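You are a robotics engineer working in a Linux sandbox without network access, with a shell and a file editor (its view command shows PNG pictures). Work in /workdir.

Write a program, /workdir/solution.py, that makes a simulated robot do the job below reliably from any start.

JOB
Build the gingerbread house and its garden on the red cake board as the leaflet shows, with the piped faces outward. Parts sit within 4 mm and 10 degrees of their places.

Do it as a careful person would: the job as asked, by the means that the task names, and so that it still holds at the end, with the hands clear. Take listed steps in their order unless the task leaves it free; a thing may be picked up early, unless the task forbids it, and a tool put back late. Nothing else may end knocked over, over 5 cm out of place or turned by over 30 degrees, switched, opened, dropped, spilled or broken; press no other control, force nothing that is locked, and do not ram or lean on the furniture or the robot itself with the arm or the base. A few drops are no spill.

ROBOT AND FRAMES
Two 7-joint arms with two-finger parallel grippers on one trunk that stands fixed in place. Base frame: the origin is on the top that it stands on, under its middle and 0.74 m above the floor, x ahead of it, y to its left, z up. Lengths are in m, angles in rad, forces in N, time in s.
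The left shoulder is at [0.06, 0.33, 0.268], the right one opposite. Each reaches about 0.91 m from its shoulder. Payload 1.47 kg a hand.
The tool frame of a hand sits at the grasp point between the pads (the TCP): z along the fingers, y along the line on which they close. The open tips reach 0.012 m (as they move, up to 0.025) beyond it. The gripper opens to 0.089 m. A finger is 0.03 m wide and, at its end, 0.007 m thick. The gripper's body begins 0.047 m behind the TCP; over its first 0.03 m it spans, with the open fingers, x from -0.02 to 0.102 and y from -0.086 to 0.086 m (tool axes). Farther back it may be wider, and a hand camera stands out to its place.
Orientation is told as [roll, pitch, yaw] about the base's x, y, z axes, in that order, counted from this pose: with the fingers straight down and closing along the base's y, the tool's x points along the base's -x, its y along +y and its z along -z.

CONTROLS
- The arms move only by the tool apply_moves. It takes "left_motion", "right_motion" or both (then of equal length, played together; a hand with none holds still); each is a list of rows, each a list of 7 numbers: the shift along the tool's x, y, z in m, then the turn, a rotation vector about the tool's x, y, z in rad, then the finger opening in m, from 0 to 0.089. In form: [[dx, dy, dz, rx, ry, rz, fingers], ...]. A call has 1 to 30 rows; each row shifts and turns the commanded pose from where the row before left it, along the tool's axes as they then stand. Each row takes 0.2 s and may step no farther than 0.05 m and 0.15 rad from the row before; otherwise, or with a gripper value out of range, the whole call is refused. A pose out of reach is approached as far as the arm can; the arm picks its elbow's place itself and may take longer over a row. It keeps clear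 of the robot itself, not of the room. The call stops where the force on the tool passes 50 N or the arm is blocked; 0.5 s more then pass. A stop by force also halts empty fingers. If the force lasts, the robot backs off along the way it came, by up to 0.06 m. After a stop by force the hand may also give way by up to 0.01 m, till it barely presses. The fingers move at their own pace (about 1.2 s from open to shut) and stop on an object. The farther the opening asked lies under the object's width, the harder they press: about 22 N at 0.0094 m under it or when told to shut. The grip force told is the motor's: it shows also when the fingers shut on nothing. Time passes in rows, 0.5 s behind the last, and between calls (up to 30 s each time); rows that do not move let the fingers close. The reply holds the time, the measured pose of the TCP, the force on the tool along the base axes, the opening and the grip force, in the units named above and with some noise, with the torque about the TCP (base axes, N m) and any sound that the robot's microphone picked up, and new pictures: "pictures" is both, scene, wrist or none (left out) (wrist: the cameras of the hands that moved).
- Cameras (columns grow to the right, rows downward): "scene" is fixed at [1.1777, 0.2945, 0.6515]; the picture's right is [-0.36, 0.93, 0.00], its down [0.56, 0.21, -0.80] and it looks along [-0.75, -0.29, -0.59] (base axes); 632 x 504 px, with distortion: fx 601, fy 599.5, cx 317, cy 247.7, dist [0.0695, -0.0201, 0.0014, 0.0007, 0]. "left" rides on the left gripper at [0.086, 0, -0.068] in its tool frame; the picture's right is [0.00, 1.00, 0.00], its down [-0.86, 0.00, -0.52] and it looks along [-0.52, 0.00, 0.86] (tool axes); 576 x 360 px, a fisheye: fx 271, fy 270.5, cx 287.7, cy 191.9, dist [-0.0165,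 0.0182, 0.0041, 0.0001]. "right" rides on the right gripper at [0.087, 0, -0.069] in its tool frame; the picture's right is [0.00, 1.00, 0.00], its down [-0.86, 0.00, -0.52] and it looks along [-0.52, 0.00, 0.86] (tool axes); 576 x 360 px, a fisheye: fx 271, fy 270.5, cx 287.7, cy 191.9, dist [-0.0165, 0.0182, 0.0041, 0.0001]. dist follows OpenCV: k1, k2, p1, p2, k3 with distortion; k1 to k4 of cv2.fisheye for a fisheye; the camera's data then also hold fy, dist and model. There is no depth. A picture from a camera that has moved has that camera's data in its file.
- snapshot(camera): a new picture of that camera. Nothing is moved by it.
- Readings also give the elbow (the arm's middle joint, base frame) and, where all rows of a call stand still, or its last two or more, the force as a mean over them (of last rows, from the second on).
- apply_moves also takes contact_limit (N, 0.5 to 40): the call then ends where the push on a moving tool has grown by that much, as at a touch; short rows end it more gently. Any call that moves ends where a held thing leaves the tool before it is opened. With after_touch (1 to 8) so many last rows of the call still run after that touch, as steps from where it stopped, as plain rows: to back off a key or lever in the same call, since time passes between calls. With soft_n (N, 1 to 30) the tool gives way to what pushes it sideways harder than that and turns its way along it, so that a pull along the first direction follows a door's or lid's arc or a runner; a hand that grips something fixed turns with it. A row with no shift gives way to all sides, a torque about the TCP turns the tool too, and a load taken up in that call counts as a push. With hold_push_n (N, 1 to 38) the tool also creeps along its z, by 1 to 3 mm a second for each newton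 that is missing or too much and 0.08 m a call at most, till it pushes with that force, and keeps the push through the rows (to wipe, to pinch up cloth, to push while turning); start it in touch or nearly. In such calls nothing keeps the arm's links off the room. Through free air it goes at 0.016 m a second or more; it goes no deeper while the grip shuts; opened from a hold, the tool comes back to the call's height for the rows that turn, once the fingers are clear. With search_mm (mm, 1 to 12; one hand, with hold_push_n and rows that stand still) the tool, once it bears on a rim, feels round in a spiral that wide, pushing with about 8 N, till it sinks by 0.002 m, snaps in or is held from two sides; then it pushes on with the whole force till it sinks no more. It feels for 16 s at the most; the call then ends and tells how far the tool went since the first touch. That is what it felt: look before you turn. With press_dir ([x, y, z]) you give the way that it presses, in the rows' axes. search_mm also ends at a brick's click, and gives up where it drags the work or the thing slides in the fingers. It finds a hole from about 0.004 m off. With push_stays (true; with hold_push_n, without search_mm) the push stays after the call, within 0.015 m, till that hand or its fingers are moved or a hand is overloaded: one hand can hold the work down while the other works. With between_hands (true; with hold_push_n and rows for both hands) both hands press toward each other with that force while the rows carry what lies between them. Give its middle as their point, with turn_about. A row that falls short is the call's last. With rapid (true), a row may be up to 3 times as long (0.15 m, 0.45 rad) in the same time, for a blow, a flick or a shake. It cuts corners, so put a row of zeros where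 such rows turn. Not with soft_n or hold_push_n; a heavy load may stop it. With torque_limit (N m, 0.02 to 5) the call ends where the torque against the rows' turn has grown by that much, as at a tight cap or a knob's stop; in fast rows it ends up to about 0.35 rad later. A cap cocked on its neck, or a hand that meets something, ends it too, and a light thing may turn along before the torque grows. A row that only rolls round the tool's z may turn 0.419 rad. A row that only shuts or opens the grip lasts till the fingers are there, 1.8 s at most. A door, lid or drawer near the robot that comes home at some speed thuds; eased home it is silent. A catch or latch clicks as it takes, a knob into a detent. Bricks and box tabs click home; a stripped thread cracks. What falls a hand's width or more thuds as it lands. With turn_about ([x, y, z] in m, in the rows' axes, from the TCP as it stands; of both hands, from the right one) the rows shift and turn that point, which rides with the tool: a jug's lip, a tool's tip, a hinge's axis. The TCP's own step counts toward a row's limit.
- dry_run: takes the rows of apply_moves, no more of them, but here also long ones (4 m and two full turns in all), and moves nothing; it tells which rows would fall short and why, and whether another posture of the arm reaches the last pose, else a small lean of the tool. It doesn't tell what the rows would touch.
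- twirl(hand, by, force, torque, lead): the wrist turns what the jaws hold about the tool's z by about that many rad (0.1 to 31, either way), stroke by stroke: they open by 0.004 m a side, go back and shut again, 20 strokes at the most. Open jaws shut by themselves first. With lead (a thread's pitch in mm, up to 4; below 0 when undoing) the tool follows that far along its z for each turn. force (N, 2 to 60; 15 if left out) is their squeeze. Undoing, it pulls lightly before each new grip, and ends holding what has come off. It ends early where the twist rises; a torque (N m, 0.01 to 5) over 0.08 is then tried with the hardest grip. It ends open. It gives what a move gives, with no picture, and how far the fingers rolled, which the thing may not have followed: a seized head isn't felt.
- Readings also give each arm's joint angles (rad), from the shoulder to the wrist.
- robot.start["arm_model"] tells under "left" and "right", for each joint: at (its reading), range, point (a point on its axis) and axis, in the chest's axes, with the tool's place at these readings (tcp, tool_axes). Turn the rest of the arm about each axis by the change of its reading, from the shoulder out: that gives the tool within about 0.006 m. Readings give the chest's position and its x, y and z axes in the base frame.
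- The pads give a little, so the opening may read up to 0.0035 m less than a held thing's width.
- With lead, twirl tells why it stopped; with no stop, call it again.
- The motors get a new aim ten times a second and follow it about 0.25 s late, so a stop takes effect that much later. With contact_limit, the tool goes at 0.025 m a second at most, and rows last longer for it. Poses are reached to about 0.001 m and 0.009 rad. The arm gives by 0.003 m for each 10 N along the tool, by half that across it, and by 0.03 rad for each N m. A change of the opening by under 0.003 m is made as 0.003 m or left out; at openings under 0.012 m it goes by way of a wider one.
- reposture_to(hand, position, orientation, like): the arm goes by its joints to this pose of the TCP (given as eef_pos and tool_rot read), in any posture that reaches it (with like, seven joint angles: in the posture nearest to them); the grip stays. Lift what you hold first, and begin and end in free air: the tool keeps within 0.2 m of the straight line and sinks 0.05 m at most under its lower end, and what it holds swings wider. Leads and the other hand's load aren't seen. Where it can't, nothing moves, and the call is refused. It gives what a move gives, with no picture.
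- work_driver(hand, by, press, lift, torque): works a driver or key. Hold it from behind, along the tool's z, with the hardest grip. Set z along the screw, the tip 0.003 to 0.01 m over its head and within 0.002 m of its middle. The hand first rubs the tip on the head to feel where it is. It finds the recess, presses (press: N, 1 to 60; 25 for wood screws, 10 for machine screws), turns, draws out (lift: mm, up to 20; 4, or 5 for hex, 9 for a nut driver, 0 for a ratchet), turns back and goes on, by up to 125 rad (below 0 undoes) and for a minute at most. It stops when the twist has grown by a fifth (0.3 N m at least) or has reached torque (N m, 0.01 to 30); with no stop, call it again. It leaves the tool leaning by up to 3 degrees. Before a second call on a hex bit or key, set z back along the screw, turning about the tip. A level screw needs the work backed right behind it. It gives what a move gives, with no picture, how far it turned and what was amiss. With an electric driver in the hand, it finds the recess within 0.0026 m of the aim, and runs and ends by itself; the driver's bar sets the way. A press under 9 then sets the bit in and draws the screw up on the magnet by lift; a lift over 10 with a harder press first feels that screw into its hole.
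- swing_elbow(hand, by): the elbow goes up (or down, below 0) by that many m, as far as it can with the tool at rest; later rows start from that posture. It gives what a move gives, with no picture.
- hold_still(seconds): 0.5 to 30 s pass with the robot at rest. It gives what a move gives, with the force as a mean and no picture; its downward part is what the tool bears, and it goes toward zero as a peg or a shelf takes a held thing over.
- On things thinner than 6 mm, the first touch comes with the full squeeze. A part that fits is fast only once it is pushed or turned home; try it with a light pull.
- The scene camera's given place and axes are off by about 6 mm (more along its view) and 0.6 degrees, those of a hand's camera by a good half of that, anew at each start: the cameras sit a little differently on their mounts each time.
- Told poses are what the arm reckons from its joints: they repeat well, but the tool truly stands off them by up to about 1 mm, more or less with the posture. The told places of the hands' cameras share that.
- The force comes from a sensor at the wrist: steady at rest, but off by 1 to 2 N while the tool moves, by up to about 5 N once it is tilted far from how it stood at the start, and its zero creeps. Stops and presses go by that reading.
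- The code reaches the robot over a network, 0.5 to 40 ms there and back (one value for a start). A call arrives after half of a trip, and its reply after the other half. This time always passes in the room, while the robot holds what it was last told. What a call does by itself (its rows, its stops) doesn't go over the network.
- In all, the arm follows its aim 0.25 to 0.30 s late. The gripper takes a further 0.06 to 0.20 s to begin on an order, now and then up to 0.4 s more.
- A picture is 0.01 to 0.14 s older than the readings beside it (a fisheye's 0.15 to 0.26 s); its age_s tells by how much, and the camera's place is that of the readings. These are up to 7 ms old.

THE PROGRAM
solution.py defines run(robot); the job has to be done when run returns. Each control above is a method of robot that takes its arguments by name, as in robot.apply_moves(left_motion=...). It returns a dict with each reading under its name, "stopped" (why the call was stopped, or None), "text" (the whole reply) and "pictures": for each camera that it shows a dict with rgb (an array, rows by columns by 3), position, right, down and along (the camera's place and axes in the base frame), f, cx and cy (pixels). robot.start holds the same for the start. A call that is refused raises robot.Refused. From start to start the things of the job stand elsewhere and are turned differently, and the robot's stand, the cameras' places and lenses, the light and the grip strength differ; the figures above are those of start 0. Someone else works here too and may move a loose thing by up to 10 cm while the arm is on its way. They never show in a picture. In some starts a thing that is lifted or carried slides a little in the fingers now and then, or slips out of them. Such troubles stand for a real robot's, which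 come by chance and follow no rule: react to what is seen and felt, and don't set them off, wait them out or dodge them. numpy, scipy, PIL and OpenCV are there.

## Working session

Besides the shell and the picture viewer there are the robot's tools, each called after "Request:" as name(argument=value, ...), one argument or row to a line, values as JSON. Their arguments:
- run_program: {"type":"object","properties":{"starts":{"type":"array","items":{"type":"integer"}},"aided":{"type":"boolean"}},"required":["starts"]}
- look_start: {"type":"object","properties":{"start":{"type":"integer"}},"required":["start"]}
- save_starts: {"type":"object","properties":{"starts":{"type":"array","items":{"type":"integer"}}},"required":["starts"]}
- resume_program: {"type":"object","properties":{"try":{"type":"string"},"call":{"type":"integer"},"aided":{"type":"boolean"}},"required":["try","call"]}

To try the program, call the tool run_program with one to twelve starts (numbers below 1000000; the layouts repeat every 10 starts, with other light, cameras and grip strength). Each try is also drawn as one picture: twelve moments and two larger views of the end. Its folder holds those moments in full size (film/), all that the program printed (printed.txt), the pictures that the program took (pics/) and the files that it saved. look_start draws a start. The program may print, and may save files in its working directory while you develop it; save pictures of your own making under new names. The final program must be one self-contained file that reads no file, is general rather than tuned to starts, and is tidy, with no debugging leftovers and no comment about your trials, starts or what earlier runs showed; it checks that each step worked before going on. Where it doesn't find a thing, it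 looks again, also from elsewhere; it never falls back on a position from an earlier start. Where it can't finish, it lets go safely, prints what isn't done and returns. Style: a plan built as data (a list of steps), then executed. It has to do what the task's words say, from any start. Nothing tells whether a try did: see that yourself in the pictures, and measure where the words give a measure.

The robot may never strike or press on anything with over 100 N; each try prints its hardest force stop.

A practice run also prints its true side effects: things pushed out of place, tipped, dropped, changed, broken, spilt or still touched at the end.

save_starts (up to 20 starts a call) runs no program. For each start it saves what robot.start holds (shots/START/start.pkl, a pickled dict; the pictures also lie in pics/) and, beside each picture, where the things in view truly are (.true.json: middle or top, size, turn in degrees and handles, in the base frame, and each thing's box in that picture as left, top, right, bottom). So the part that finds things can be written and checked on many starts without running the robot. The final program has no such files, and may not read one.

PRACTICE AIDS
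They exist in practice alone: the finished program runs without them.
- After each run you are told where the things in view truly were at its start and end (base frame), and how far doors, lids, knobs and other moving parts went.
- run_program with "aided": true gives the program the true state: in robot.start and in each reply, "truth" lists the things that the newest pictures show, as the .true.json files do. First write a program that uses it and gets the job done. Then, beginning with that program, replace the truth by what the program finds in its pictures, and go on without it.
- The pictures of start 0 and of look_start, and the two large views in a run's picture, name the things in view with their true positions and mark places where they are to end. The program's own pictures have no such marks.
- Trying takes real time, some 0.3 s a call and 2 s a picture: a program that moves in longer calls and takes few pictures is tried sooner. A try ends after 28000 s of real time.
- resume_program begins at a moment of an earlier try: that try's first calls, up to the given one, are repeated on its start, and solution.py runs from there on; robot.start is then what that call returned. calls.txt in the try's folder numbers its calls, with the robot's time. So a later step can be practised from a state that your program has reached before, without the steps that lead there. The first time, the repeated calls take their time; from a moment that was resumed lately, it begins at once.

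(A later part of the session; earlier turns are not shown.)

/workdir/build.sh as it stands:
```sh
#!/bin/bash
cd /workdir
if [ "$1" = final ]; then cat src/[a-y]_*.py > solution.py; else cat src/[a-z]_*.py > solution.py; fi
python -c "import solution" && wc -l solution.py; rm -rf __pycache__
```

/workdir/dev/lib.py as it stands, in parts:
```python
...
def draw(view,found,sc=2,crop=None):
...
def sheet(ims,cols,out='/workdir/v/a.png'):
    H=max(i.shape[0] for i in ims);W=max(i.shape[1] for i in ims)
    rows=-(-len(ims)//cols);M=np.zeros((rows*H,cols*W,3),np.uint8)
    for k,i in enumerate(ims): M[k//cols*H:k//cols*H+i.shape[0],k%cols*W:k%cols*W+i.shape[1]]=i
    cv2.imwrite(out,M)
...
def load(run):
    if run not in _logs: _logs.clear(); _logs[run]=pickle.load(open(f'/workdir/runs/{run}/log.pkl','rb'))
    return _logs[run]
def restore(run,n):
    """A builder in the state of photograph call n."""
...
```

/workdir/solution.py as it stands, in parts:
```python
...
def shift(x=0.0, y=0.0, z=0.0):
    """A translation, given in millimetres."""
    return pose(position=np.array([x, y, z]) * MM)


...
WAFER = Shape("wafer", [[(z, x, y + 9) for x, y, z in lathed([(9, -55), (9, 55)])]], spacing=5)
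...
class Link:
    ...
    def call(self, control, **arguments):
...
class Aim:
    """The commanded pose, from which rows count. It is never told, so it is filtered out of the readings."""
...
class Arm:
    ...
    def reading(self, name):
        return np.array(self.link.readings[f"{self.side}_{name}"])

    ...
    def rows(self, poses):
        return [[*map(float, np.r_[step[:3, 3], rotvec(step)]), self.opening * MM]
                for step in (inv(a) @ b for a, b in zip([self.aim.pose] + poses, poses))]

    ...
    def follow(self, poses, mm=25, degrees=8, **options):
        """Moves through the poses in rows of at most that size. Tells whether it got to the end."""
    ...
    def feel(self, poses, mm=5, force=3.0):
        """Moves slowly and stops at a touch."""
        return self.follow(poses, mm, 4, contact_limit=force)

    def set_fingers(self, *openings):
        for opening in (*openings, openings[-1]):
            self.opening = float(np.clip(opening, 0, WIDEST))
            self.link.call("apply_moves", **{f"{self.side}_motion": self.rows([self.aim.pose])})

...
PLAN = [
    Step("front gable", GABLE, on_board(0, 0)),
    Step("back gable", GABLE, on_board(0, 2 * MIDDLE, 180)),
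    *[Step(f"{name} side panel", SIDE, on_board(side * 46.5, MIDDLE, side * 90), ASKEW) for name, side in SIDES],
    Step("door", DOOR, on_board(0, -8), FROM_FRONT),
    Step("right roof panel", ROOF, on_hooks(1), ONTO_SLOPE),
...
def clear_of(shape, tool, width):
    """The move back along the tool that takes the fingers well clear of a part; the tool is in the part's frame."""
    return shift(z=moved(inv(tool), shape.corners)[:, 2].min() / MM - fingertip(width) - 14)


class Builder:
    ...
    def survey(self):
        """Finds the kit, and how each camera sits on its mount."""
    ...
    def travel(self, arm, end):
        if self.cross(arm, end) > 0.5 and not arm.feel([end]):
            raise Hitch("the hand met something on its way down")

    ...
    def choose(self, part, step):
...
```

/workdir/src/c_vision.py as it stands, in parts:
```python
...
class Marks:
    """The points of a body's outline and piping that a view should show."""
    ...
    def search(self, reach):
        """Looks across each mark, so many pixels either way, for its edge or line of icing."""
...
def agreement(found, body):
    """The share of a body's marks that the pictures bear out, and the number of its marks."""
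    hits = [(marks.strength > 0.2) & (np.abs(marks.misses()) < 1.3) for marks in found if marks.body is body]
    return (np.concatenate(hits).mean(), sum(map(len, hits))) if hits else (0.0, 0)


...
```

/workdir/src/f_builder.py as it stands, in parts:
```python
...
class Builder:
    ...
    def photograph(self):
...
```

```bash
cd /workdir; for r in runs/02[1-5]_*; do [ -f $r/log.txt ] && echo "$(basename $r) $(sed -n '/STEP wafer/,/PLACED\|HITCH/p' $r/log.txt | grep -m1 ' move ' | awk '{print $4}') $(sed -n '/STEP wafer/,/PLACED\|HITCH/p' $r/log.txt | grep -m1 ' fit ' | sed 's/.*|//') | $(sed -n '/STEP wafer/,/PLACED\|HITCH/p' $r/log.txt | grep -o ' w [0-9.]* [0-9.]*\( stopped\)\?' | awk '$2<25' | head -4 | tr '\n' ' ')"; done; cd dev; cat show.py; python3 show.py 025_start61:179:1 025_start64:187:1 025_start65:183:1
```

```text
021_start35 right  white:0.79/507,0.94/414,0.95/429 wafer:0.83/24,0.58/62,0.94/35 |  w 16.3 1.3  w 16.3 1.5  w 16.3 1.5  w 15.9 1.6 
021_start46 right  white:0.84/507,0.93/395,0.91/416 wafer:0.68/41,0.56/62,0.94/35 |  w 15.8 2.5  w 15.8 2.4  w 15.8 2.4  w 15.8 2.4 
022_start34 right  white:0.80/506,0.92/403,0.96/287 wafer:0.85/33,0.63/62,0.97/33 |  w 16.1 2.4  w 16.1 2.4  w 16.1 2.3  w 16.1 2.3 
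022_start36 right  white:0.83/507,0.92/406,0.94/470 wafer:0.77/30,0.58/62,0.85/40 |  w 15.6 3.3  w 15.6 2.8  w 15.6 3.0  w 15.6 2.7 
022_start37 right  white:0.81/508,0.95/418,0.97/535 wafer:0.93/41,0.74/62,0.92/37 |  w 16.1 2.7  w 16.1 1.7  w 16.1 2.2  w 16.1 2.4 
022_start40 right  white:0.83/509,0.95/399,0.96/516 wafer:0.92/38,0.56/62,0.96/47 |  w 16.1 2.6  w 16.1 1.9  w 16.1 1.9  w 16.1 2.5 
022_start44 right  white:0.81/506,0.96/413,0.95/543 wafer:0.89/35,0.66/62,0.94/31 |  w 15.9 2.9  w 15.9 2.3  w 15.9 2.0  w 15.9 2.3 
022_start47 right  white:0.81/508,0.94/420,0.94/471 wafer:0.76/29,0.39/62,0.93/40 |  w 16.3 1.9  w 16.3 2.2  w 16.3 1.9  w 16.3 1.6 
023_start37 right  white:0.81/509,0.96/422,0.97/535 wafer:0.93/41,0.77/62,0.92/37 |  w 15.0 5.0 stopped  w 15.0 4.1  w 15.0 3.9  w 15.0 3.8 
023_start41 right  white:0.86/505,0.95/403,0.91/310 wafer:0.82/33,0.58/62,1.00/47 |  w 16.3 1.8  w 16.3 1.0  w 16.0 2.1  w 16.0 2.6 
023_start42 right  white:0.84/506,0.95/431,0.98/536 wafer:0.83/46,0.60/62,0.96/49 |  w 16.0 2.0  w 16.0 2.6  w 16.0 3.0  w 16.0 2.5 
023_start45 right  white:0.83/506,0.95/407,0.95/524 wafer:0.77/31,0.60/62,0.90/42 |  w 16.1 2.4  w 16.1 2.3  w 16.1 2.1  w 16.1 2.2 
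023_start48 right  white:0.77/509,0.89/408,0.94/361 wafer:0.70/33,0.53/62,1.00/48 |  w 16.0 2.2  w 16.0 2.7  w 16.0 3.0  w 16.0 2.3 
023_start49 right  white:0.85/503,0.94/410,0.92/278 wafer:0.97/32,0.89/62,0.98/45 |  w 15.8 2.1  w 15.8 2.3  w 15.8 1.9  w 15.8 2.4 
024_start48 right  white:0.77/507,0.90/411,0.93/357 wafer:0.64/33,0.56/62,1.00/48 |  w 16.0 2.3  w 16.0 2.4  w 16.0 1.9  w 16.0 2.4 
024_start50 right  white:0.77/508,0.92/410,0.94/390 wafer:0.78/40,0.65/62,1.00/50 |  w 16.4 1.7  w 16.1 2.3  w 16.1 1.9  w 16.1 2.1 
024_start51 right  white:0.73/503,0.91/406,0.98/533 wafer:0.67/27,0.58/62,0.73/41 |  w 16.0 2.2  w 16.0 1.8  w 16.0 2.9  w 16.0 2.5 
024_start53 right  white:0.84/504,0.95/415,0.94/396 wafer:0.81/27,1.00/62,0.91/34 |  w 16.0 2.3  w 16.0 2.7  w 16.0 2.8  w 16.0 2.5 
024_start54 right  white:0.74/509,0.92/405,0.97/477 wafer:0.68/38,0.52/62,0.85/39 |  w 16.5 2.0  w 16.5 2.2  w 16.5 1.5  w 16.5 1.6 
024_start56 right  white:0.81/511,0.91/412,0.97/502 wafer:0.75/44,0.31/62,0.87/45 |  w 15.9 1.9  w 15.9 2.0  w 15.9 1.9  w 15.9 2.3 
024_start57 right  white:0.82/507,0.95/410,0.95/368 wafer:0.82/38,0.95/62,0.97/37 |  w 16.0 1.6  w 16.0 2.1  w 16.0 1.7  w 16.0 1.6 
024_start59 right  white:0.82/504,0.93/416,0.94/486 wafer:0.68/28,0.50/62,0.81/36 |  w 15.8 2.0  w 15.8 1.9  w 15.8 1.9  w 15.8 2.2 
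025_start60 right  white:0.79/507,0.95/401,0.93/375 wafer:0.76/29,0.29/62,0.82/33 |  w 16.1 1.5  w 16.1 2.3  w 16.1 2.1  w 16.1 1.9 
025_start61 right  white:0.81/505,0.94/406,0.95/554 wafer:0.65/31,0.24/62,0.43/42 | 
025_start62 right  white:0.78/505,0.92/410,0.94/537 wafer:0.82/44,0.58/62,0.67/27 |  w 16.1 2.2  w 16.1 2.2  w 16.1 2.2  w 16.1 2.0 
025_start63 right  white:0.76/505,0.90/416,0.97/346 wafer:0.69/39,0.92/62,0.98/41 |  w 16.3 1.4  w 16.3 1.9  w 16.3 1.3  w 16.3 1.8 
025_start64 right  | 
025_start65 right  white:0.81/506,0.95/413,0.99/538 wafer:0.83/30,0.52/62,0.88/51 |  w 19.5 1.2 stopped  w 15.2 0.7  w 14.5 0.0 stopped  w 14.7 0.2 
025_start66 right  white:0.83/509,0.95/406,0.92/376 wafer:0.94/35,0.73/62,1.00/49 |  w 16.0 2.5  w 16.0 2.2  w 16.0 2.3  w 16.0 2.0 
025_start67 right  white:0.81/509,0.88/402,0.95/579 wafer:0.87/39,0.95/62,0.93/15 |  w 15.9 2.0  w 15.9 2.2  w 15.9 2.4  w 15.9 2.1 
# show.py run:call[:part index] ... : refit as look_in_hand / look_at does and draw the marks
from lib import *
import lib
ims=[]; N=int(os.environ.get('N',400)); out='/workdir/v/a.png'
if os.path.exists(out): os.remove(out)
for arg in sys.argv[1:]:
    run,n,*k=arg.split(':'); b=restore(run,int(n)); F=[]; f0=lib.fit
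    def spy(v,*a):
        r=f0(v,*a); F[:]=[v,r]; return r
    lib.fit=spy
    if k: part=b.parts[int(k[0])]; b.look_at(part)
    else:
        arm=[a for a in b.arms if a.load][0]; part=arm.load; h=arm.hold
        try: b.look_in_hand(arm)
        except Hitch as e: print(e)
        print('hold change',six(arm.hold@inv(h)))
    lib.fit=f0
    print(six(inv(b.board.pose)@part.pose),['%.2f/%d'%agreement([m for m in F[1] if m.view is v],part) for v in F[0]])
    ims+=[around(v,[m for m in F[1] if m.body is part],part.centre,part.shape.radius/MM*1.25+8,N) for v in F[0]]
sheet(ims,3)
[   0.04 -164.55    9.94    0.01    0.03    0.01] ['0.62/32', '0.26/62', '0.45/40']Traceback (most recent call last):
  File "/workdir/dev/show.py", line 11, in <module>
    if k: part=b.parts[int(k[0])]; b.look_at(part)
                                   ~~~~~~~~~^^^^^^
  File "/workdir/src/f_builder.py", line 77, in look_at
    return agreement(self.measure(self.look(), [loose]), part)[0]
                                  ~~~~~~~~~^^
  File "/workdir/src/f_builder.py", line 58, in look
    raise Hitch("the board is not to be seen")
lib.Hitch: the board is not to be seen
```

```bash
cd /workdir/dev; python3 show.py 025_start61:179:1 025_start65:183:1; cp ../v/a.png ../v/b.png; cat > full.py <<'E'
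from lib import *
ims=[]
for arg in sys.argv[1:]:
    run,n=arg.split(':'); b=restore(run,int(n)); views=b.photograph()
    found=[Marks(v,body,b.scene) for v in views for body in (b.board,b.guides)]
    found=[m for m in found if len(m.lines)]
    for m in found: m.search(6)
    print(['%.2f/%d'%agreement([m for m in found if m.view is v],b.guides) for v in views])
    ims+=[draw(v,found,1) for v in views]
sheet(ims,3)
E
python3 full.py 025_start64:187
```

```text
[   0.04 -164.55    9.94    0.01    0.03    0.01] ['0.62/32', '0.26/62', '0.45/40']
[  -0.07 -164.23    9.75   -0.01    0.17   -0.06] ['0.80/30', '0.52/62', '0.88/50']
['0.79/507', '0.84/406', '0.06/565']
```

View /workdir/v/b.png

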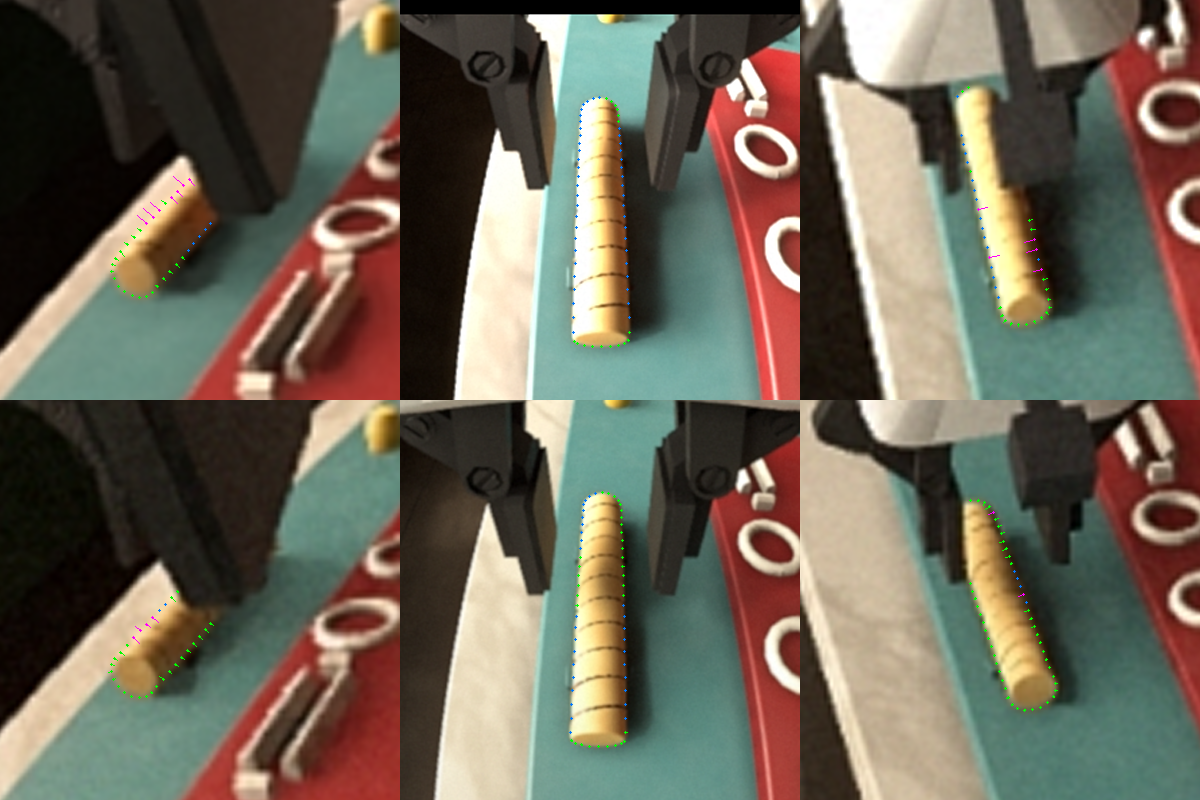

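View /workdir/v/a.png

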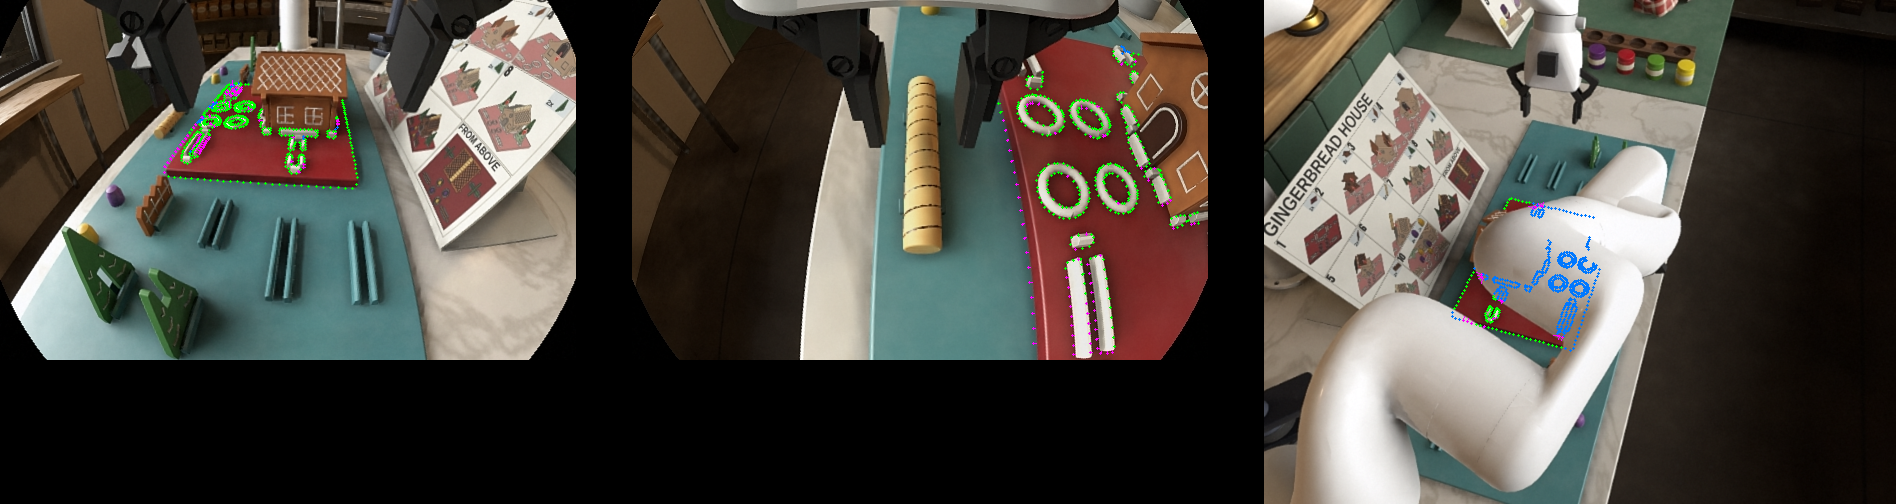

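```bash
cd /workdir/dev; python3 - <<'E'
from lib import *
s,log=load('025_start65')
for n in (185,186,188):
    c,a,r=log[n-1]; print(n,{k:v for k,v in a.items() if k!='state'}); print('   ',' | '.join(l for l in r['text'].split('\n') if not l.startswith(('left','chest','truth')) and 'joint' not in l)[:700])
E
cd ..; ls runs/025_start65; grep -c . runs/025_start65/calls.txt; sed -n 184,188p runs/025_start65/calls.txt | cut -c1-250; echo; for r in runs/02[1-5]_*; do [ -f $r/log.txt ] && grep -B1 "left the tool" $r/log.txt | grep -B1 "apply [lr] 1 " | sed 's/ q \[[^]]*\]//; s/  */ /g; s/apply //; s/stopped in row.*/STOP/' | grep -B1 STOP | sed "s|^|$(basename $r) |"; done | grep -v -e '--$' | head -60
```

```text
185 {'right_motion': [[-5.551115123125783e-17, 5.551115123125783e-17, 0.0, -2.661097887471781e-19, -1.5449327608195483e-19, -1.6296228202346002e-17, 0.015]]}
    time_s: 388.9 | right_eef_pos: [0.5569, -0.0506, 0.0402] | right_tool_rot: [0.005, -0.002, -2.394] | right_contact_force: [-0.2, 0.0, -0.1] | right_mean force: [-0.27, -0.01, 0.07] | right_wrist_torque: [-0.03, -0.02, 0.01] | right_width: 0.0195 | right_grip_force: 1.2 | right_elbow: [0.227, -0.212, 0.4841] | stopped in row 1 (right hand): the held thing left the tool; the commanded pose is now the measured one
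186 {'right_motion': [[-5.551115123125783e-17, 5.551115123125783e-17, 0.0, -2.661097887471781e-19, -1.5449327608195483e-19, -1.6296228202346002e-17, 0.015]]}
    time_s: 389.7 | right_eef_pos: [0.5569, -0.0506, 0.0403] | right_tool_rot: [0.005, -0.002, -2.394] | right_contact_force: [0.0, -0.1, -0.1] | right_mean force: [-0.21, -0.07, 0.14] | right_wrist_torque: [-0.01, 0.0, 0.01] | right_width: 0.0152 | right_grip_force: 0.7 | right_elbow: [0.227, -0.212, 0.4841]
188 {'right_motion': [[-5.551115123125783e-17, 5.551115123125783e-17, 0.0, -2.661097887471781e-19, -1.5449327608195483e-19, -1.6296228202346002e-17, 0.015]]}
    time_s: 392.5 | right_eef_pos: [0.5569, -0.0506, 0.0402] | right_tool_rot: [0.005, -0.002, -2.394] | right_contact_force: [0.0, 0.1, 0.1] | right_mean force: [-0.27, -0.02, 0.11] | right_wrist_torque: [-0.03, 0.0, 0.01] | right_width: 0.0145 | right_grip_force: 0.0 | right_elbow: [0.2279, -0.212, 0.4841] | stopped in row 1 (right hand): the held thing left the tool; the commanded pose is now the measured one
calls.txt
film
film.png
log.pkl
log.txt
pics
printed.txt
solution.py
305
184 387.2 s apply_moves
185 388.9 s apply_moves
186 389.7 s apply_moves
187 390.9 s apply_moves
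188 392.5 s apply_moves

023_start37 [192 406.0] r 7 c3 [ -0.5 -164.7 39.3] F [-0.4 -0.7 0.4] w 32.5 0.0 
023_start37 [193 408.1] r 1 [ -0.6 -164.7 40. ] F [-0.2 -0.8 0.2] w 15.0 5.0 STOP
025_start65 [184 387.2] r 7 c3 [ 0.2 -164.5 40.3] F [-0.1 0.1 -0.1] w 32.5 0.1 
025_start65 [185 388.9] r 1 [ 0.2 -164.7 40.2] F [-0.1 0.1 -0.1] w 19.5 1.2 STOP
025_start65 [187 390.9] r 1 [ 0.1 -164.6 40.2] F [-0.1 0.1 0.1] w 30.0 0.0 
025_start65 [188 392.5] r 1 [ 0.2 -164.7 40.2] F [0.1 0.1 0.1] w 14.5 0.0 STOP
025_start65 [279 524.5] r 1 [ -0.1 -165.2 38.2] F [-0.1 0.1 -0.4] w 30.5 0.0 
025_start65 [280 526.4] r 1 [ 0. -165.4 38.1] F [-0.2 0.1 0.4] w 15.2 0.8 STOP
```

```bash
cd /workdir/dev; cat > pin3.py <<'E'
import re,glob,collections,numpy as np
D=collections.defaultdict(list)
for d in sorted(glob.glob('../runs/02[1-9]_*')):
    try: L=open(d+'/log.txt').read().split('\n')
    except: continue
    step=None;pw=None;pt=0
    for l in L:
        m=re.search(r'STEP (.*)',l)
        if m: step=m[1].split()[-1]; first=True
        m=re.match(r'\[ *(\d+) +([\d.]+)\].*apply (.) (\d+) .* w ([\d.]+) ([\d.]+)',l)
        if m:
            t,n,w,g=float(m[2]),int(m[4]),float(m[5]),float(m[6])
            if step and n==1 and first and pw and pw-w>8 and pn>1: D[step].append((t-pt,w,g)); first=False
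            pw,pn=w,n
        m=re.match(r'\[ *(\d+) +([\d.]+)\]',l)
        if m: pt=float(m[2])
for k,v in D.items():
    v=np.array(v); print(k,len(v),'t',sorted(collections.Counter(v[:,0].round(1).tolist()).items()),'w',np.percentile(v[:,1],[0,50,100]),'g',np.percentile(v[:,2],[0,50,100]))
E
python3 pin3.py; ls ../runs/020_start34; sed -n '/DEBUG/,$p' ../runs/020_start34/solution.py | tail -40
```

```text
gable 60 t [(1.1, 9), (1.2, 7), (1.3, 3), (1.4, 7), (1.5, 2), (1.6, 1), (1.7, 19), (1.8, 3), (1.9, 5), (2.0, 2), (2.1, 2)] w [5.5 6.4 6.9] g [ 7.6  22.15 26.5 ]
panel 120 t [(1.1, 12), (1.2, 20), (1.3, 8), (1.4, 6), (1.5, 1), (1.6, 8), (1.7, 36), (1.8, 9), (1.9, 13), (2.0, 4), (2.1, 2), (2.3, 1)] w [5.5 6.3 6.8] g [ 8.4  22.55 26.9 ]
door 30 t [(1.1, 8), (1.2, 5), (1.4, 1), (1.6, 1), (1.7, 6), (1.8, 3), (1.9, 4), (2.0, 2)] w [29.4 29.6 30. ] g [ 9.   13.15 17.5 ]
ridge 30 t [(1.1, 6), (1.2, 13), (1.3, 2), (1.4, 4), (1.5, 1), (1.6, 1), (1.7, 1), (1.9, 1), (2.1, 1)] w [15.  16.  19.5] g [0.   2.05 5.  ]
fence 52 t [(1.1, 11), (1.2, 28), (1.3, 3), (1.4, 3), (1.5, 1), (1.7, 4), (1.8, 1), (1.9, 1)] w [57.6 58.1 58.5] g [4.   5.05 6.6 ]
drop 104 t [(1.0, 1), (1.1, 21), (1.2, 40), (1.3, 3), (1.4, 8), (1.6, 1), (1.7, 18), (1.8, 7), (1.9, 4), (2.0, 1)] w [19.  19.5 19.8] g [ 4.6  6.8 11.3]
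tree 27 t [(0.9, 9), (1.0, 8), (1.1, 3), (1.2, 6), (1.4, 1)] w [12.2 12.7 13.3] g [0.  0.  0.2]
calls.txt
film
film.png
log.pkl
log.txt
pics
printed.txt
res.pkl
solution.py
                                mounts=[v.camera.mount for v in views], placed={s.name: self.parts.index(p) for s, p in self.placed.items()},
                                by=[f.name for f in traceback.extract_stack()[-6:-1]])
    return views
Builder.photograph = _photo2
_run = run
def run(robot):
    _S['f'] = open('log.txt', 'w'); t = time.time()
    try: _run(robot)
    except Exception:
        _p(traceback.format_exc()); print(traceback.format_exc()[-60:])
    finally:
        if type(robot).__name__ != 'Fake': pickle.dump((robot.start, _LOG), open('log.pkl', 'wb'))
        print('real', round(time.time() - t), 'cpu', round(time.process_time()))

def _run(robot):
    import os
    b = Builder(robot); b.survey()
    rng = np.random.default_rng(int.from_bytes(os.urandom(4), 'big'))
    res = []
    def order(arm, o):
        arm.opening = float(o); t = b.link.readings['time_s']
        rep = b.link.call("apply_moves", **{f"{arm.side}_motion": arm.rows([arm.aim.pose])})
        return (round(arm.width, 1), float(arm.reading('grip_force')), round(rep['time_s'] - t, 1), 'heard' in rep)
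    for name, sgn in (('right forked tree', 1), ('right pointed tree', 1), ('left forked tree', -1), ('left pointed tree', -1)):
        step = next(s for s in PLAN if s.name == name)
        part = max((p for p in b.parts if p.shape is step.shape), key=lambda p: sgn * p.centre[1])
        move = b.choose(part, step); arm = move.arm
        above = move.pick @ clear_of(part.shape, move.pick, 7)
        arm.opening = 21
        b.travel(arm, part.pose @ above); b.look_at(part)
        arm.feel([part.pose @ above, part.pose @ move.pick])
        for k, ask in enumerate([6.5] * 10 + [6.2] * 30 + [5.9] * 30 + [5.6] * 30 + [4.4] * 20):
            start = rng.uniform(11, 14); y = 0
            if k % 5 == 0:
                order(arm, 14); arm.follow([part.pose @ move.pick @ shift(y=rng.normal() * .4)]); order(arm, 19)
            p = order(arm, start); r = order(arm, ask)
            res.append((name, arm.side, ask, start, p[0], *r))
            if r[3]: break
        arm.set_fingers(20); arm.follow([part.pose @ above], 6)
    pickle.dump(res, open('res.pkl', 'wb'))
```

```bash
cd /workdir; ./build.sh; cat >> solution.py <<'E'

def _run(robot):
    import os
    b = Builder(robot); b.survey()
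    rng = np.random.default_rng(int.from_bytes(os.urandom(4), 'big'))
    res = []
    def order(arm, o):
        arm.opening = float(o); t = b.link.readings['time_s']
        rep = b.link.call("apply_moves", **{f"{arm.side}_motion": arm.rows([arm.aim.pose])})
        if rep['stopped']: arm.aim = Aim(arm.told)
        return (round(arm.width, 1), float(arm.reading('grip_force')), round(rep['time_s'] - t, 1), bool(rep['stopped']))
    step = next(s for s in PLAN if s.shape is WAFER)
    part = b.parts[1]
    move = b.choose(part, step); arm = move.arm
    above = move.pick @ clear_of(part.shape, move.pick, 18)
    arm.opening = 32
    b.travel(arm, part.pose @ above)
    arm.feel([part.pose @ above, part.pose @ move.pick])
    for k, ask in enumerate([17.2] * 30 + [16.7] * 60 + [16.2] * 70 + [15.7] * 60 + [15] * 40):
        start = rng.uniform(22, 32)
        if k % 5 == 0:
            order(arm, 36); arm.follow([part.pose @ move.pick @ shift(y=rng.normal() * .5)])
        p = order(arm, start); r = order(arm, ask); q = order(arm, ask)
        res.append((ask, start, p[0], *r, *q))
    arm.set_fingers(32); arm.follow([part.pose @ above], 6)
    pickle.dump(res, open('res.pkl', 'wb'))
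E
```

```text
1465 solution.py
```

Request:
run_program(
  starts=[65,37,44,53],
  aided=true,
)

```text
start 65: the program ran to its end; ended at 948 s after 920 calls; force stops 0; side effects: none; picture: runs/026_start65/film.png
truly, at the start (base frame, m): red cake board middle [0.444, 0.07, 0.02], turned 43.0 degrees; gingerbread gable middle [0.201, -0.014, 0.058], turned 43.0 degrees; gingerbread gable middle [0.544, 0.307, 0.058], turned 43.0 degrees; gingerbread roof panel middle [0.245, -0.061, 0.043], turned 43.0 degrees; gingerbread roof panel middle [0.588, 0.26, 0.043], turned 43.0 degrees; gingerbread side panel middle [0.311, -0.088, 0.036], turned 43.0 degrees; gingerbread side panel middle [0.611, 0.192, 0.036], turned 43.0 degrees; chocolate door middle [0.168, -0.133, 0.033], turned 43.0 degrees; forked tree biscuit middle [0.238, -0.157, 0.043], turned 43.0 degrees; pointed tree biscuit middle [0.29, -0.197, 0.052], turned 43.0 degrees; gingerbread fence middle [0.359, -0.132, 0.026], turned 43.0 degrees; forked tree biscuit middle [0.684, 0.26, 0.043], turned 43.0 degrees; pointed tree biscuit middle [0.721, 0.206, 0.052], turned 43.0 degrees; gingerbread fence middle [0.651, 0.141, 0.026], turned 43.0 degrees; wafer roll middle [0.557, -0.05, 0.019], turned -47.0 degrees; yellow fruit drop middle [0.411, -0.173, 0.021], turned 43.0 degrees
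truly, at the end (base frame, m): red cake board middle [0.444, 0.07, 0.02], turned 43.0 degrees; gingerbread gable middle [0.201, -0.014, 0.058], turned 43.0 degrees; gingerbread gable middle [0.544, 0.307, 0.058], turned 43.0 degrees; gingerbread roof panel middle [0.245, -0.061, 0.043], turned 43.0 degrees; gingerbread roof panel middle [0.588, 0.26, 0.043], turned 43.0 degrees; gingerbread side panel middle [0.311, -0.088, 0.036], turned 43.0 degrees; gingerbread side panel middle [0.611, 0.192, 0.036], turned 43.0 degrees; chocolate door middle [0.168, -0.133, 0.033], turned 43.0 degrees; forked tree biscuit middle [0.238, -0.157, 0.043], turned 43.0 degrees; pointed tree biscuit middle [0.29, -0.197, 0.052], turned 43.0 degrees; gingerbread fence middle [0.359, -0.132, 0.026], turned 43.0 degrees; forked tree biscuit middle [0.684, 0.26, 0.043], turned 43.0 degrees; pointed tree biscuit middle [0.721, 0.206, 0.052], turned 43.0 degrees; gingerbread fence middle [0.651, 0.141, 0.026], turned 43.0 degrees; wafer roll middle [0.558, -0.05, 0.018], turned 133.0 degrees; yellow fruit drop middle [0.411, -0.173, 0.021], turned 43.0 degrees
real 996 cpu 13

start 37: the program ran to its end; ended at 974 s after 919 calls; force stops 0; side effects: wg ridge broken; picture: runs/026_start37/film.png
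truly, at the start (base frame, m): red cake board middle [0.391, 0.023, 0.02], turned 43.0 degrees; gingerbread gable middle [0.148, -0.06, 0.058], turned 43.0 degrees; gingerbread gable middle [0.491, 0.26, 0.058], turned 43.0 degrees; gingerbread roof panel middle [0.192, -0.108, 0.043], turned 43.0 degrees; gingerbread roof panel middle [0.536, 0.213, 0.043], turned 43.0 degrees; gingerbread side panel middle [0.259, -0.135, 0.036], turned 43.0 degrees; gingerbread side panel middle [0.558, 0.145, 0.036], turned 43.0 degrees; chocolate door middle [0.115, -0.179, 0.033], turned 43.0 degrees; forked tree biscuit middle [0.185, -0.203, 0.043], turned 43.0 degrees; pointed tree biscuit middle [0.237, -0.244, 0.052], turned 43.0 degrees; gingerbread fence middle [0.307, -0.179, 0.026], turned 43.0 degrees; forked tree biscuit middle [0.631, 0.213, 0.043], turned 43.0 degrees; pointed tree biscuit middle [0.668, 0.159, 0.052], turned 43.0 degrees; gingerbread fence middle [0.599, 0.094, 0.026], turned 43.0 degrees; wafer roll middle [0.504, -0.097, 0.019], turned -47.0 degrees; yellow fruit drop middle [0.358, -0.22, 0.021], turned 43.0 degrees
truly, at the end (base frame, m): red cake board middle [0.391, 0.023, 0.02], turned 43.0 degrees; gingerbread gable middle [0.148, -0.06, 0.058], turned 43.0 degrees; gingerbread gable middle [0.491, 0.26, 0.058], turned 43.0 degrees; gingerbread roof panel middle [0.192, -0.108, 0.043], turned 43.0 degrees; gingerbread roof panel middle [0.536, 0.213, 0.043], turned 43.0 degrees; gingerbread side panel middle [0.259, -0.135, 0.036], turned 43.0 degrees; gingerbread side panel middle [0.558, 0.145, 0.036], turned 43.0 degrees; forked tree biscuit middle [0.185, -0.203, 0.043], turned 43.0 degrees; pointed tree biscuit middle [0.237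, -0.244, 0.052], turned 43.0 degrees; gingerbread fence middle [0.307, -0.179, 0.026], turned 43.0 degrees; forked tree biscuit middle [0.631, 0.213, 0.043], turned 43.0 degrees; pointed tree biscuit middle [0.668, 0.159, 0.052], turned 43.0 degrees; gingerbread fence middle [0.599, 0.094, 0.026], turned 43.0 degrees; wafer roll middle [0.506, -0.095, 0.017], turned 133.0 degrees; yellow fruit drop middle [0.358, -0.22, 0.021], turned 43.0 degrees; purple fruit drop middle [0.636, 0.04, 0.021], turned 43.0 degrees
real 970 cpu 13

start 44: the program ran to its end; ended at 948 s after 919 calls; force stops 0; side effects: wg ridge broken; picture: runs/026_start44/film.png
truly, at the start (base frame, m): red cake board middle [0.462, 0.085, 0.02], turned 45.0 degrees; gingerbread gable middle [0.222, -0.007, 0.058], turned 45.0 degrees; gingerbread gable middle [0.553, 0.326, 0.058], turned 45.0 degrees; gingerbread roof panel middle [0.268, -0.053, 0.043], turned 45.0 degrees; gingerbread roof panel middle [0.599, 0.28, 0.043], turned 45.0 degrees; gingerbread side panel middle [0.335, -0.077, 0.036], turned 45.0 degrees; gingerbread side panel middle [0.624, 0.213, 0.036], turned 45.0 degrees; chocolate door middle [0.193, -0.127, 0.033], turned 45.0 degrees; forked tree biscuit middle [0.264, -0.148, 0.043], turned 45.0 degrees; pointed tree biscuit middle [0.317, -0.187, 0.052], turned 45.0 degrees; gingerbread fence middle [0.384, -0.12, 0.026], turned 45.0 degrees; forked tree biscuit middle [0.695, 0.284, 0.043], turned 45.0 degrees; pointed tree biscuit middle [0.734, 0.231, 0.052], turned 45.0 degrees; gingerbread fence middle [0.667, 0.164, 0.026], turned 45.0 degrees; wafer roll middle [0.579, -0.031, 0.019], turned -45.0 degrees; yellow fruit drop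 middle [0.437, -0.159, 0.021], turned 45.0 degrees
truly, at the end (base frame, m): red cake board middle [0.462, 0.085, 0.02], turned 45.0 degrees; gingerbread gable middle [0.222, -0.007, 0.058], turned 45.0 degrees; gingerbread gable middle [0.553, 0.326, 0.058], turned 45.0 degrees; gingerbread roof panel middle [0.268, -0.053, 0.043], turned 45.0 degrees; gingerbread roof panel middle [0.599, 0.28, 0.043], turned 45.0 degrees; gingerbread side panel middle [0.335, -0.077, 0.036], turned 45.0 degrees; gingerbread side panel middle [0.624, 0.213, 0.036], turned 45.0 degrees; chocolate door middle [0.193, -0.127, 0.033], turned 45.0 degrees; forked tree biscuit middle [0.264, -0.148, 0.043], turned 45.0 degrees; pointed tree biscuit middle [0.317, -0.187, 0.052], turned 45.0 degrees; gingerbread fence middle [0.384, -0.12, 0.026], turned 45.0 degrees; forked tree biscuit middle [0.695, 0.284, 0.043], turned 45.0 degrees; pointed tree biscuit middle [0.734, 0.231, 0.052], turned 45.0 degrees; gingerbread fence middle [0.667, 0.164, 0.026], turned 45.0 degrees; wafer roll middle [0.579, -0.032, 0.019], turned -45.0 degrees; yellow fruit drop middle [0.437, -0.159, 0.021], turned 45.0 degrees
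real 890 cpu 12

start 53: the program ran to its end; ended at 975 s after 920 calls; force stops 0; side effects: wg ridge broken; picture: runs/026_start53/film.png
truly, at the start (base frame, m): red cake board middle [0.42, 0.032, 0.02], turned 44.0 degrees; gingerbread gable middle [0.179, -0.057, 0.058], turned 44.0 degrees; gingerbread gable middle [0.515, 0.271, 0.058], turned 44.0 degrees; gingerbread roof panel middle [0.224, -0.103, 0.043], turned 44.0 degrees; gingerbread roof panel middle [0.561, 0.225, 0.043], turned 44.0 degrees; gingerbread side panel middle [0.291, -0.129, 0.036], turned 44.0 degrees; gingerbread side panel middle [0.584, 0.157, 0.036], turned 44.0 degrees; chocolate door middle [0.149, -0.177, 0.033], turned 44.0 degrees; forked tree biscuit middle [0.219, -0.199, 0.043], turned 44.0 degrees; pointed tree biscuit middle [0.272, -0.238, 0.052], turned 44.0 degrees; gingerbread fence middle [0.34, -0.172, 0.026], turned 44.0 degrees; forked tree biscuit middle [0.656, 0.227, 0.043], turned 44.0 degrees; pointed tree biscuit middle [0.694, 0.173, 0.052], turned 44.0 degrees; gingerbread fence middle [0.626, 0.107, 0.026], turned 44.0 degrees; wafer roll middle [0.535, -0.086, 0.019], turned -46.0 degrees; yellow fruit drop middle [0.392, -0.212, 0.021], turned 44.0 degrees
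truly, at the end (base frame, m): red cake board middle [0.42, 0.032, 0.02], turned 44.0 degrees; gingerbread gable middle [0.179, -0.057, 0.058], turned 44.0 degrees; gingerbread gable middle [0.515, 0.271, 0.058], turned 44.0 degrees; gingerbread roof panel middle [0.224, -0.103, 0.043], turned 44.0 degrees; gingerbread roof panel middle [0.561, 0.225, 0.043], turned 44.0 degrees; gingerbread side panel middle [0.291, -0.129, 0.036], turned 44.0 degrees; gingerbread side panel middle [0.584, 0.157, 0.036], turned 44.0 degrees; forked tree biscuit middle [0.219, -0.199, 0.043], turned 44.0 degrees; pointed tree biscuit middle [0.272, -0.238, 0.052], turned 44.0 degrees; gingerbread fence middle [0.34, -0.172, 0.026], turned 44.0 degrees; forked tree biscuit middle [0.656, 0.227, 0.043], turned 44.0 degrees; pointed tree biscuit middle [0.694, 0.173, 0.052], turned 44.0 degrees; gingerbread fence middle [0.626, 0.107, 0.026], turned 44.0 degrees; wafer roll middle [0.535, -0.086, 0.017], turned -46.0 degrees; yellow fruit drop middle [0.392, -0.212, 0.021], turned 44.0 degrees; purple fruit drop middle [0.664, 0.054, 0.021], turned 44.0 degrees
real 886 cpu 13
```

```bash
cd /workdir/dev; cat > waf.py <<'E'
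import pickle,glob,sys,numpy as np
for d in sorted(glob.glob(f'../runs/{sys.argv[1]}_*')):
    R=np.array(pickle.load(open(d+'/res.pkl','rb')),float); print(d)
    for a in dict.fromkeys(R[:,0]):
        i=np.nonzero(R[:,0]==a)[0]; r=R[i]; odd=(r[:,5]>1.55)|(r[:,6]>0)|(r[:,8]>4)|(r[:,9]>1)
        print('  ',a,len(r),'w',np.percentile(r[:,7],[0,50,100]).round(1),'g',np.percentile(r[:,8],[0,10,50,90,100]).round(1),'odd',odd.sum(),' '.join('#%d %.0f>%.1f/%.1f/%.1fs%s>%.1f/%.1f'%(k,x[2],x[3],x[4],x[5],'S'*int(x[6]),x[7],x[8]) for k,x in list(zip(i[odd],r[odd]))[:4]))
    print('    ',''.join(str(min(9,int(g*2))) for g in R[:,8]))
E
python3 waf.py 026
```

```text
../runs/026_start37
   17.2 30 w [16.8 17.5 17.8] g [0.1 0.4 0.7 1.2 1.6] odd 0 
   16.7 60 w [16.4 16.8 17.5] g [0.  0.  0.1 0.9 1.7] odd 1 #41 29>19.6/0.4/1.8sS>16.4/0.0
   16.2 70 w [15.  16.2 16.8] g [0.  0.  0.1 0.8 2.4] odd 1 #131 23>24.8/0.6/1.7sS>16.1/0.6
   15.7 60 w [15.  16.1 16.1] g [0.  0.  0.1 0.2 0.6] odd 1 #208 27>16.1/0.0/1.6s>16.1/0.1
   15.0 40 w [14.3 15.  15.7] g [0.  0.  0.5 1.  1.3] odd 2 #243 26>17.8/0.8/1.8sS>14.7/0.0 #253 24>17.5/0.1/1.6sS>14.3/0.0
     00222031111110211101011221220212122311231000000000000011000000000000000000000000000000000000000000000000000000001110001000121111142110003011200000000000000000000000000000000000000001000000100000000000000000000000000000000101120200121211211011000111010100000000
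../runs/026_start44
   17.2 30 w [17.1 17.7 18. ] g [0.  0.1 0.6 1.  1.3] odd 0 
   16.7 60 w [15.9 16.8 17.1] g [0.  0.  0.1 0.1 1.7] odd 1 #31 26>18.8/0.1/2.3sS>15.9/1.7
   16.2 70 w [15.9 16.5 16.8] g [0.  0.  0.  0.2 0.6] odd 0 
   15.7 60 w [15.7 15.9 15.9] g [0.  0.1 0.7 1.2 1.6] odd 0 
   15.0 40 w [15.1 15.1 15.7] g [0.  0.  0.1 0.3 1.3] odd 1 #220 29>17.7/0.1/1.8sS>15.1/0.3
     11102112220210001011210221011113000000000000000000000000000000000000000000000000000000010010000000000000000000000000000000000000000000000000000001000000000000000020123011222101101201102111011212202002201102111220220201120000000000000000000000000000000000002100
../runs/026_start53
   17.2 30 w [16.8 17.2 17.6] g [0.1 0.1 0.6 1.1 1.3] odd 0 
   16.7 60 w [16.8 16.8 17.2] g [0.  0.  0.1 0.2 1.1] odd 1 #33 29>17.2/0.0/1.9sS>16.8/0.2
   16.2 70 w [16.  16.4 16.8] g [0.  0.  0.1 0.5 0.9] odd 1 #147 28>16.0/0.1/1.6s>16.0/0.7
   15.7 60 w [15.6 16.  16.4] g [0.  0.  0.1 0.7 1.4] odd 3 #174 25>18.4/0.0/1.7sS>15.6/0.1 #182 28>19.2/0.2/1.7sS>15.6/0.1 #185 29>16.0/0.1/1.8sS>16.0/0.1
   15.0 40 w [14.8 14.8 14.8] g [0.  0.  0.1 0.1 0.5] odd 0 
     01101202112121101110201010120002000000000000000000000000000000000000000000000000000000000011000000000000001100001100000000000000000000000011000000110000000000002000010001120001101012001000000000000000000000000000000000000000000000000000000010000000000000000000
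../runs/026_start65
   17.2 30 w [16.8 17.3 17.5] g [0.1 0.3 0.5 1.  1.2] odd 0 
   16.7 60 w [16.5 16.8 17.5] g [0.  0.  0.1 0.7 1.3] odd 1 #31 25>18.0/0.4/1.8sS>16.8/0.2
   16.2 70 w [16.  16.5 16.8] g [0.  0.1 0.5 1.1 1.9] odd 1 #92 28>20.0/0.0/1.8sS>16.5/0.8
   15.7 60 w [15.5 16.  16.5] g [0.  0.  0.4 0.9 1.5] odd 0 
   15.0 40 w [14.7 15.2 15.5] g [0.2 0.3 0.8 1.2 1.3] odd 1 #244 31>15.5/1.0/1.6s>15.5/0.6
     22000000011112121111100101100010000000000010000000000000000001200100000000011011021110121232102100103101113001211010002010000021000200010120101210122022210020100000221010210000110000011120211001111000010010110001100130002201221211112000111101211211011111211221
```

```bash
cd /workdir/dev; python3 - <<'E'
import pickle,glob,numpy as np
for d in sorted(glob.glob('../runs/020_*')):
    try: R=pickle.load(open(d+'/res.pkl','rb'))
    except: continue
    R=np.array([r[2:] for r in R],float)
    for a in (5.9,5.6,4.4):
        r=R[R[:,0]==a]; r=r[np.argsort(r[:,1])]
        print(d[-7:],a,len(r),''.join('X' if x[4]>9 else 'l' if x[5]>1.55 else '.' if x[5]<1.15 else ',' for x in r))
for d in sorted(glob.glob('../runs/026_*')):
    R=np.array(pickle.load(open(d+'/res.pkl','rb')),float); tr=R[:,1]-R[:,0]
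    print(' '.join('%d:%s'%(k,''.join('l' if t>1.55 else '.' if t<1.05 else ',' if t<1.25 else ';' for t in sorted(R[(tr>=k)&(tr<k+1),5]))) for k in range(4,17)))
E
```

```text
start27 5.9 61 .........,.,.................,.,,..,,..,.....,.,,...,,,..,X,.
start27 5.6 31 .,.XX,X...XX...X...,XXX....X,.X
start27 4.4 1 X
start34 5.9 120 ..........,......................,.,.....,.,..,.......,,..,.,,.....,.,.......,......................,..,,,..,.,.....,..,
start34 5.6 119 .........,....,...........,,......,.,.,.,....................,,.,....,.,,.l,.........,.,...,.......,....,...,,,..,....,
start34 4.4 7 X..XX,X
start37 5.9 120 .,.........,.....,..,..............,..............,,,....,..,.,,..........,,,...,.,....,,.,,...,,..,..,.....,.....,.,...
start37 5.6 120 ....,.........,..,..,.,..,,.....,.....,..,...,...........,.,...........,,............,..,....,......,,.,.,,,..,,..,.,.,,
start37 4.4 27 ..XXX...X,,X,,,....XXX,.,.,
start43 5.9 120 .......,............,.........,............................,...............,..,,.....,..,.......,..................,,...
start43 5.6 120 .....,............................,.........................................,.............,....,................,....,..
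start43 4.4 28 XX.X...XX....X..............
4:.. 5:....., 6:...........,,,,,,; 7:..................,,,,,,,,,;l 8:..................,,,,,,, 9:...............,,,,,,,,,,,,,,,,,,,,,,,,;l 10:.......,,,,,,,,,,; 11:...,,,,,,,,,,,,,,,,;lll 12:.....,,,,,,,,,,,,,,,,,,,,,, 13:.,,,,,,,,,,,,,,,,,,,,,; 14:..,,,,,,,,,,,,,,,,,,,,,,,,, 15:,,,,,,,,,,,,,,,,, 16:,,,,
4: 5:........ 6:...........,,,,,,;; 7:...................,,,,,,,,; 8:..........,,,,,,,,,,,,l 9:.........,,,,,,,,,,,,,,,, 10:.........,,,,,,,,,,,,,,,;; 11:.....,,,,,,,,,,,,,,,,,,,,,,,,,,, 12:......,,,,,,,,,,,,,,,,,,,,,, 13:....,,,,,,,,,,,,,,,l 14:.,,,,,,,,,,,,,,,,,,,,,,,,,,,; 15:,,,,,,,,,,,,,, 16:.,,,,,,;
4:. 5:....., 6:....................,,,,,, 7:.................,,,,,,,,,,,,; 8:.............,,,,,,; 9:.......,,,,,,,,,,,,l 10:....,,,,,,,,, 11:.......,,,,,,,,,,,,,,,,,,,,,;;;l 12:......,,,,,,,,,,,,,,,,,,,,,,,,,,,ll 13:..,,,,,,,,,,,,,,,,,,,,,,,,,l 14:...,,,,,,,,,,,,,,,,,,,,,,,,,, 15:,,,,,,,,,,,,,,,,, 16:,,,
4: 5:., 6:..................,,,,,; 7:...........,,,,,,,,,,,,,,,,, 8:.....,,,,,,,,,,;;;l 9:..............,,,,,,,,,,,,,,,,, 10:......,,,,,,,,,,,,,,,,;; 11:............,,,,,,,,,,,,,,,,,,,,, 12:........,,,,,,,,,,,,,,,,,,,,,l 13:....,,,,,,,,,,,,,,,,,,,,,,,,, 14:...,,,,,,,,,,,,,,,, 15:,,,,,,,,,,,,,,, 16:,,,,,l
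```

```bash
cd /workdir; for r in 016_start0 017_* 018_* 019_start0; do f=$(ls -d runs/$r | head -1); echo "== $f"; sed -n '/^def _run/,$p' $f/solution.py | grep -v -e 'import os' -e survey -e 'travel' -e 'arm.feel' -e 'above =' | head -36; done 2>/dev/null
```

```text
== runs/016_start0
def _run(robot):
    rng = np.random.default_rng(int(b.board.pose[0, 3] * 1e6))
    R = [(14, 10.5, 4), (14, 11, 5), (14, 6.4, 3.3), (14, 6.1, 3.0), (12.2, 6.1), (16, 6.1), (20, 6.2), (12.5, 9.3, 6.1), (12.5, 9.3, 6.1, 3.0), (13, 9.8, 6.6, 3.5), (15, 12, 4), (13, 10, 4)]
    res = {r: [] for r in R}
    for name, sgn in (('right side panel', 1), ('left fence', -1)):
        step = next(s for s in PLAN if s.name == name)
        part = max((p for p in b.parts if p.shape is step.shape), key=lambda p: sgn * p.centre[1])
        KINDS[FENCE].grips = by_faces(14)
        move = b.choose(part, step); arm = move.arm
        arm.opening = 21
        for rnd in range(5):
            arm.set_fingers(16)
            arm.follow([part.pose @ move.pick @ shift(y=rng.normal() * .4)])
            for r in R:
                arm.opening = 24; b.link.call("apply_moves", **{f"{arm.side}_motion": arm.rows([arm.aim.pose])})
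                out = []
                for o in r:
                    arm.opening = o; t = b.link.readings['time_s']
                    rep = b.link.call("apply_moves", **{f"{arm.side}_motion": arm.rows([arm.aim.pose])})
                    if o < 7: out.append('%.0f%s' % (arm.reading('grip_force'), '*' if rep['stopped'] else ''))
                res[r].append('>'.join(out))
        arm.set_fingers(20); arm.follow([part.pose @ above], 6); b.park(arm)
    for r in R: _p('RES', r, ' '.join(res[r]))
== runs/017_start21
== runs/018_start30
== runs/019_start0
def _run(robot):
    rng = np.random.default_rng(int.from_bytes(os.urandom(4), 'big'))
    R = [(12.5, 9.3, 6.1), (12.9, 9.7, 6.5), (10.2, 6.4), (13, 10, 4), (12, 4), (6.4,), (5,), (12.5, -5.5), (-5,), (10, -5.5), (10, 5.5), (9, -5.9)]
    res = {r: [] for r in R}; free = {r: [] for r in R}
    def order(arm, o):
        arm.opening = abs(o); t = b.link.readings['time_s']
        P = [arm.aim.pose] if o > 0 else [arm.aim.pose @ shift(z=-.3), arm.aim.pose]
        rep = b.link.call("apply_moves", **{f"{arm.side}_motion": arm.rows(P)})
        return (round(arm.width, 1), float(arm.reading('grip_force')), round(rep['time_s'] - t, 1), bool(rep['stopped']))
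    for name in ('right forked tree', 'right pointed tree'):
        step = next(s for s in PLAN if s.name == name)
        part = max((p for p in b.parts if p.shape is step.shape), key=lambda p: p.centre[1])
        move = b.choose(part, step); arm = move.arm
        arm.opening = 21
        for k in range(2):
            for r in R: free[r].append([order(arm, o) for o in (19, *r, abs(r[-1]))])
        arm.set_fingers(21)
        for rnd in range(9):
            for r in R:
                arm.opening = 19
                order(arm, 19); y = rng.normal() * .4
                arm.follow([part.pose @ move.pick @ shift(y=y)])
                res[r].append([(round(arm.width, 1), y, 0, 0)] + [order(arm, o) for o in (*r, abs(r[-1]))])
        arm.set_fingers(20); arm.follow([part.pose @ above], 6)
    pickle.dump((res, free), open('res.pkl', 'wb'))
```

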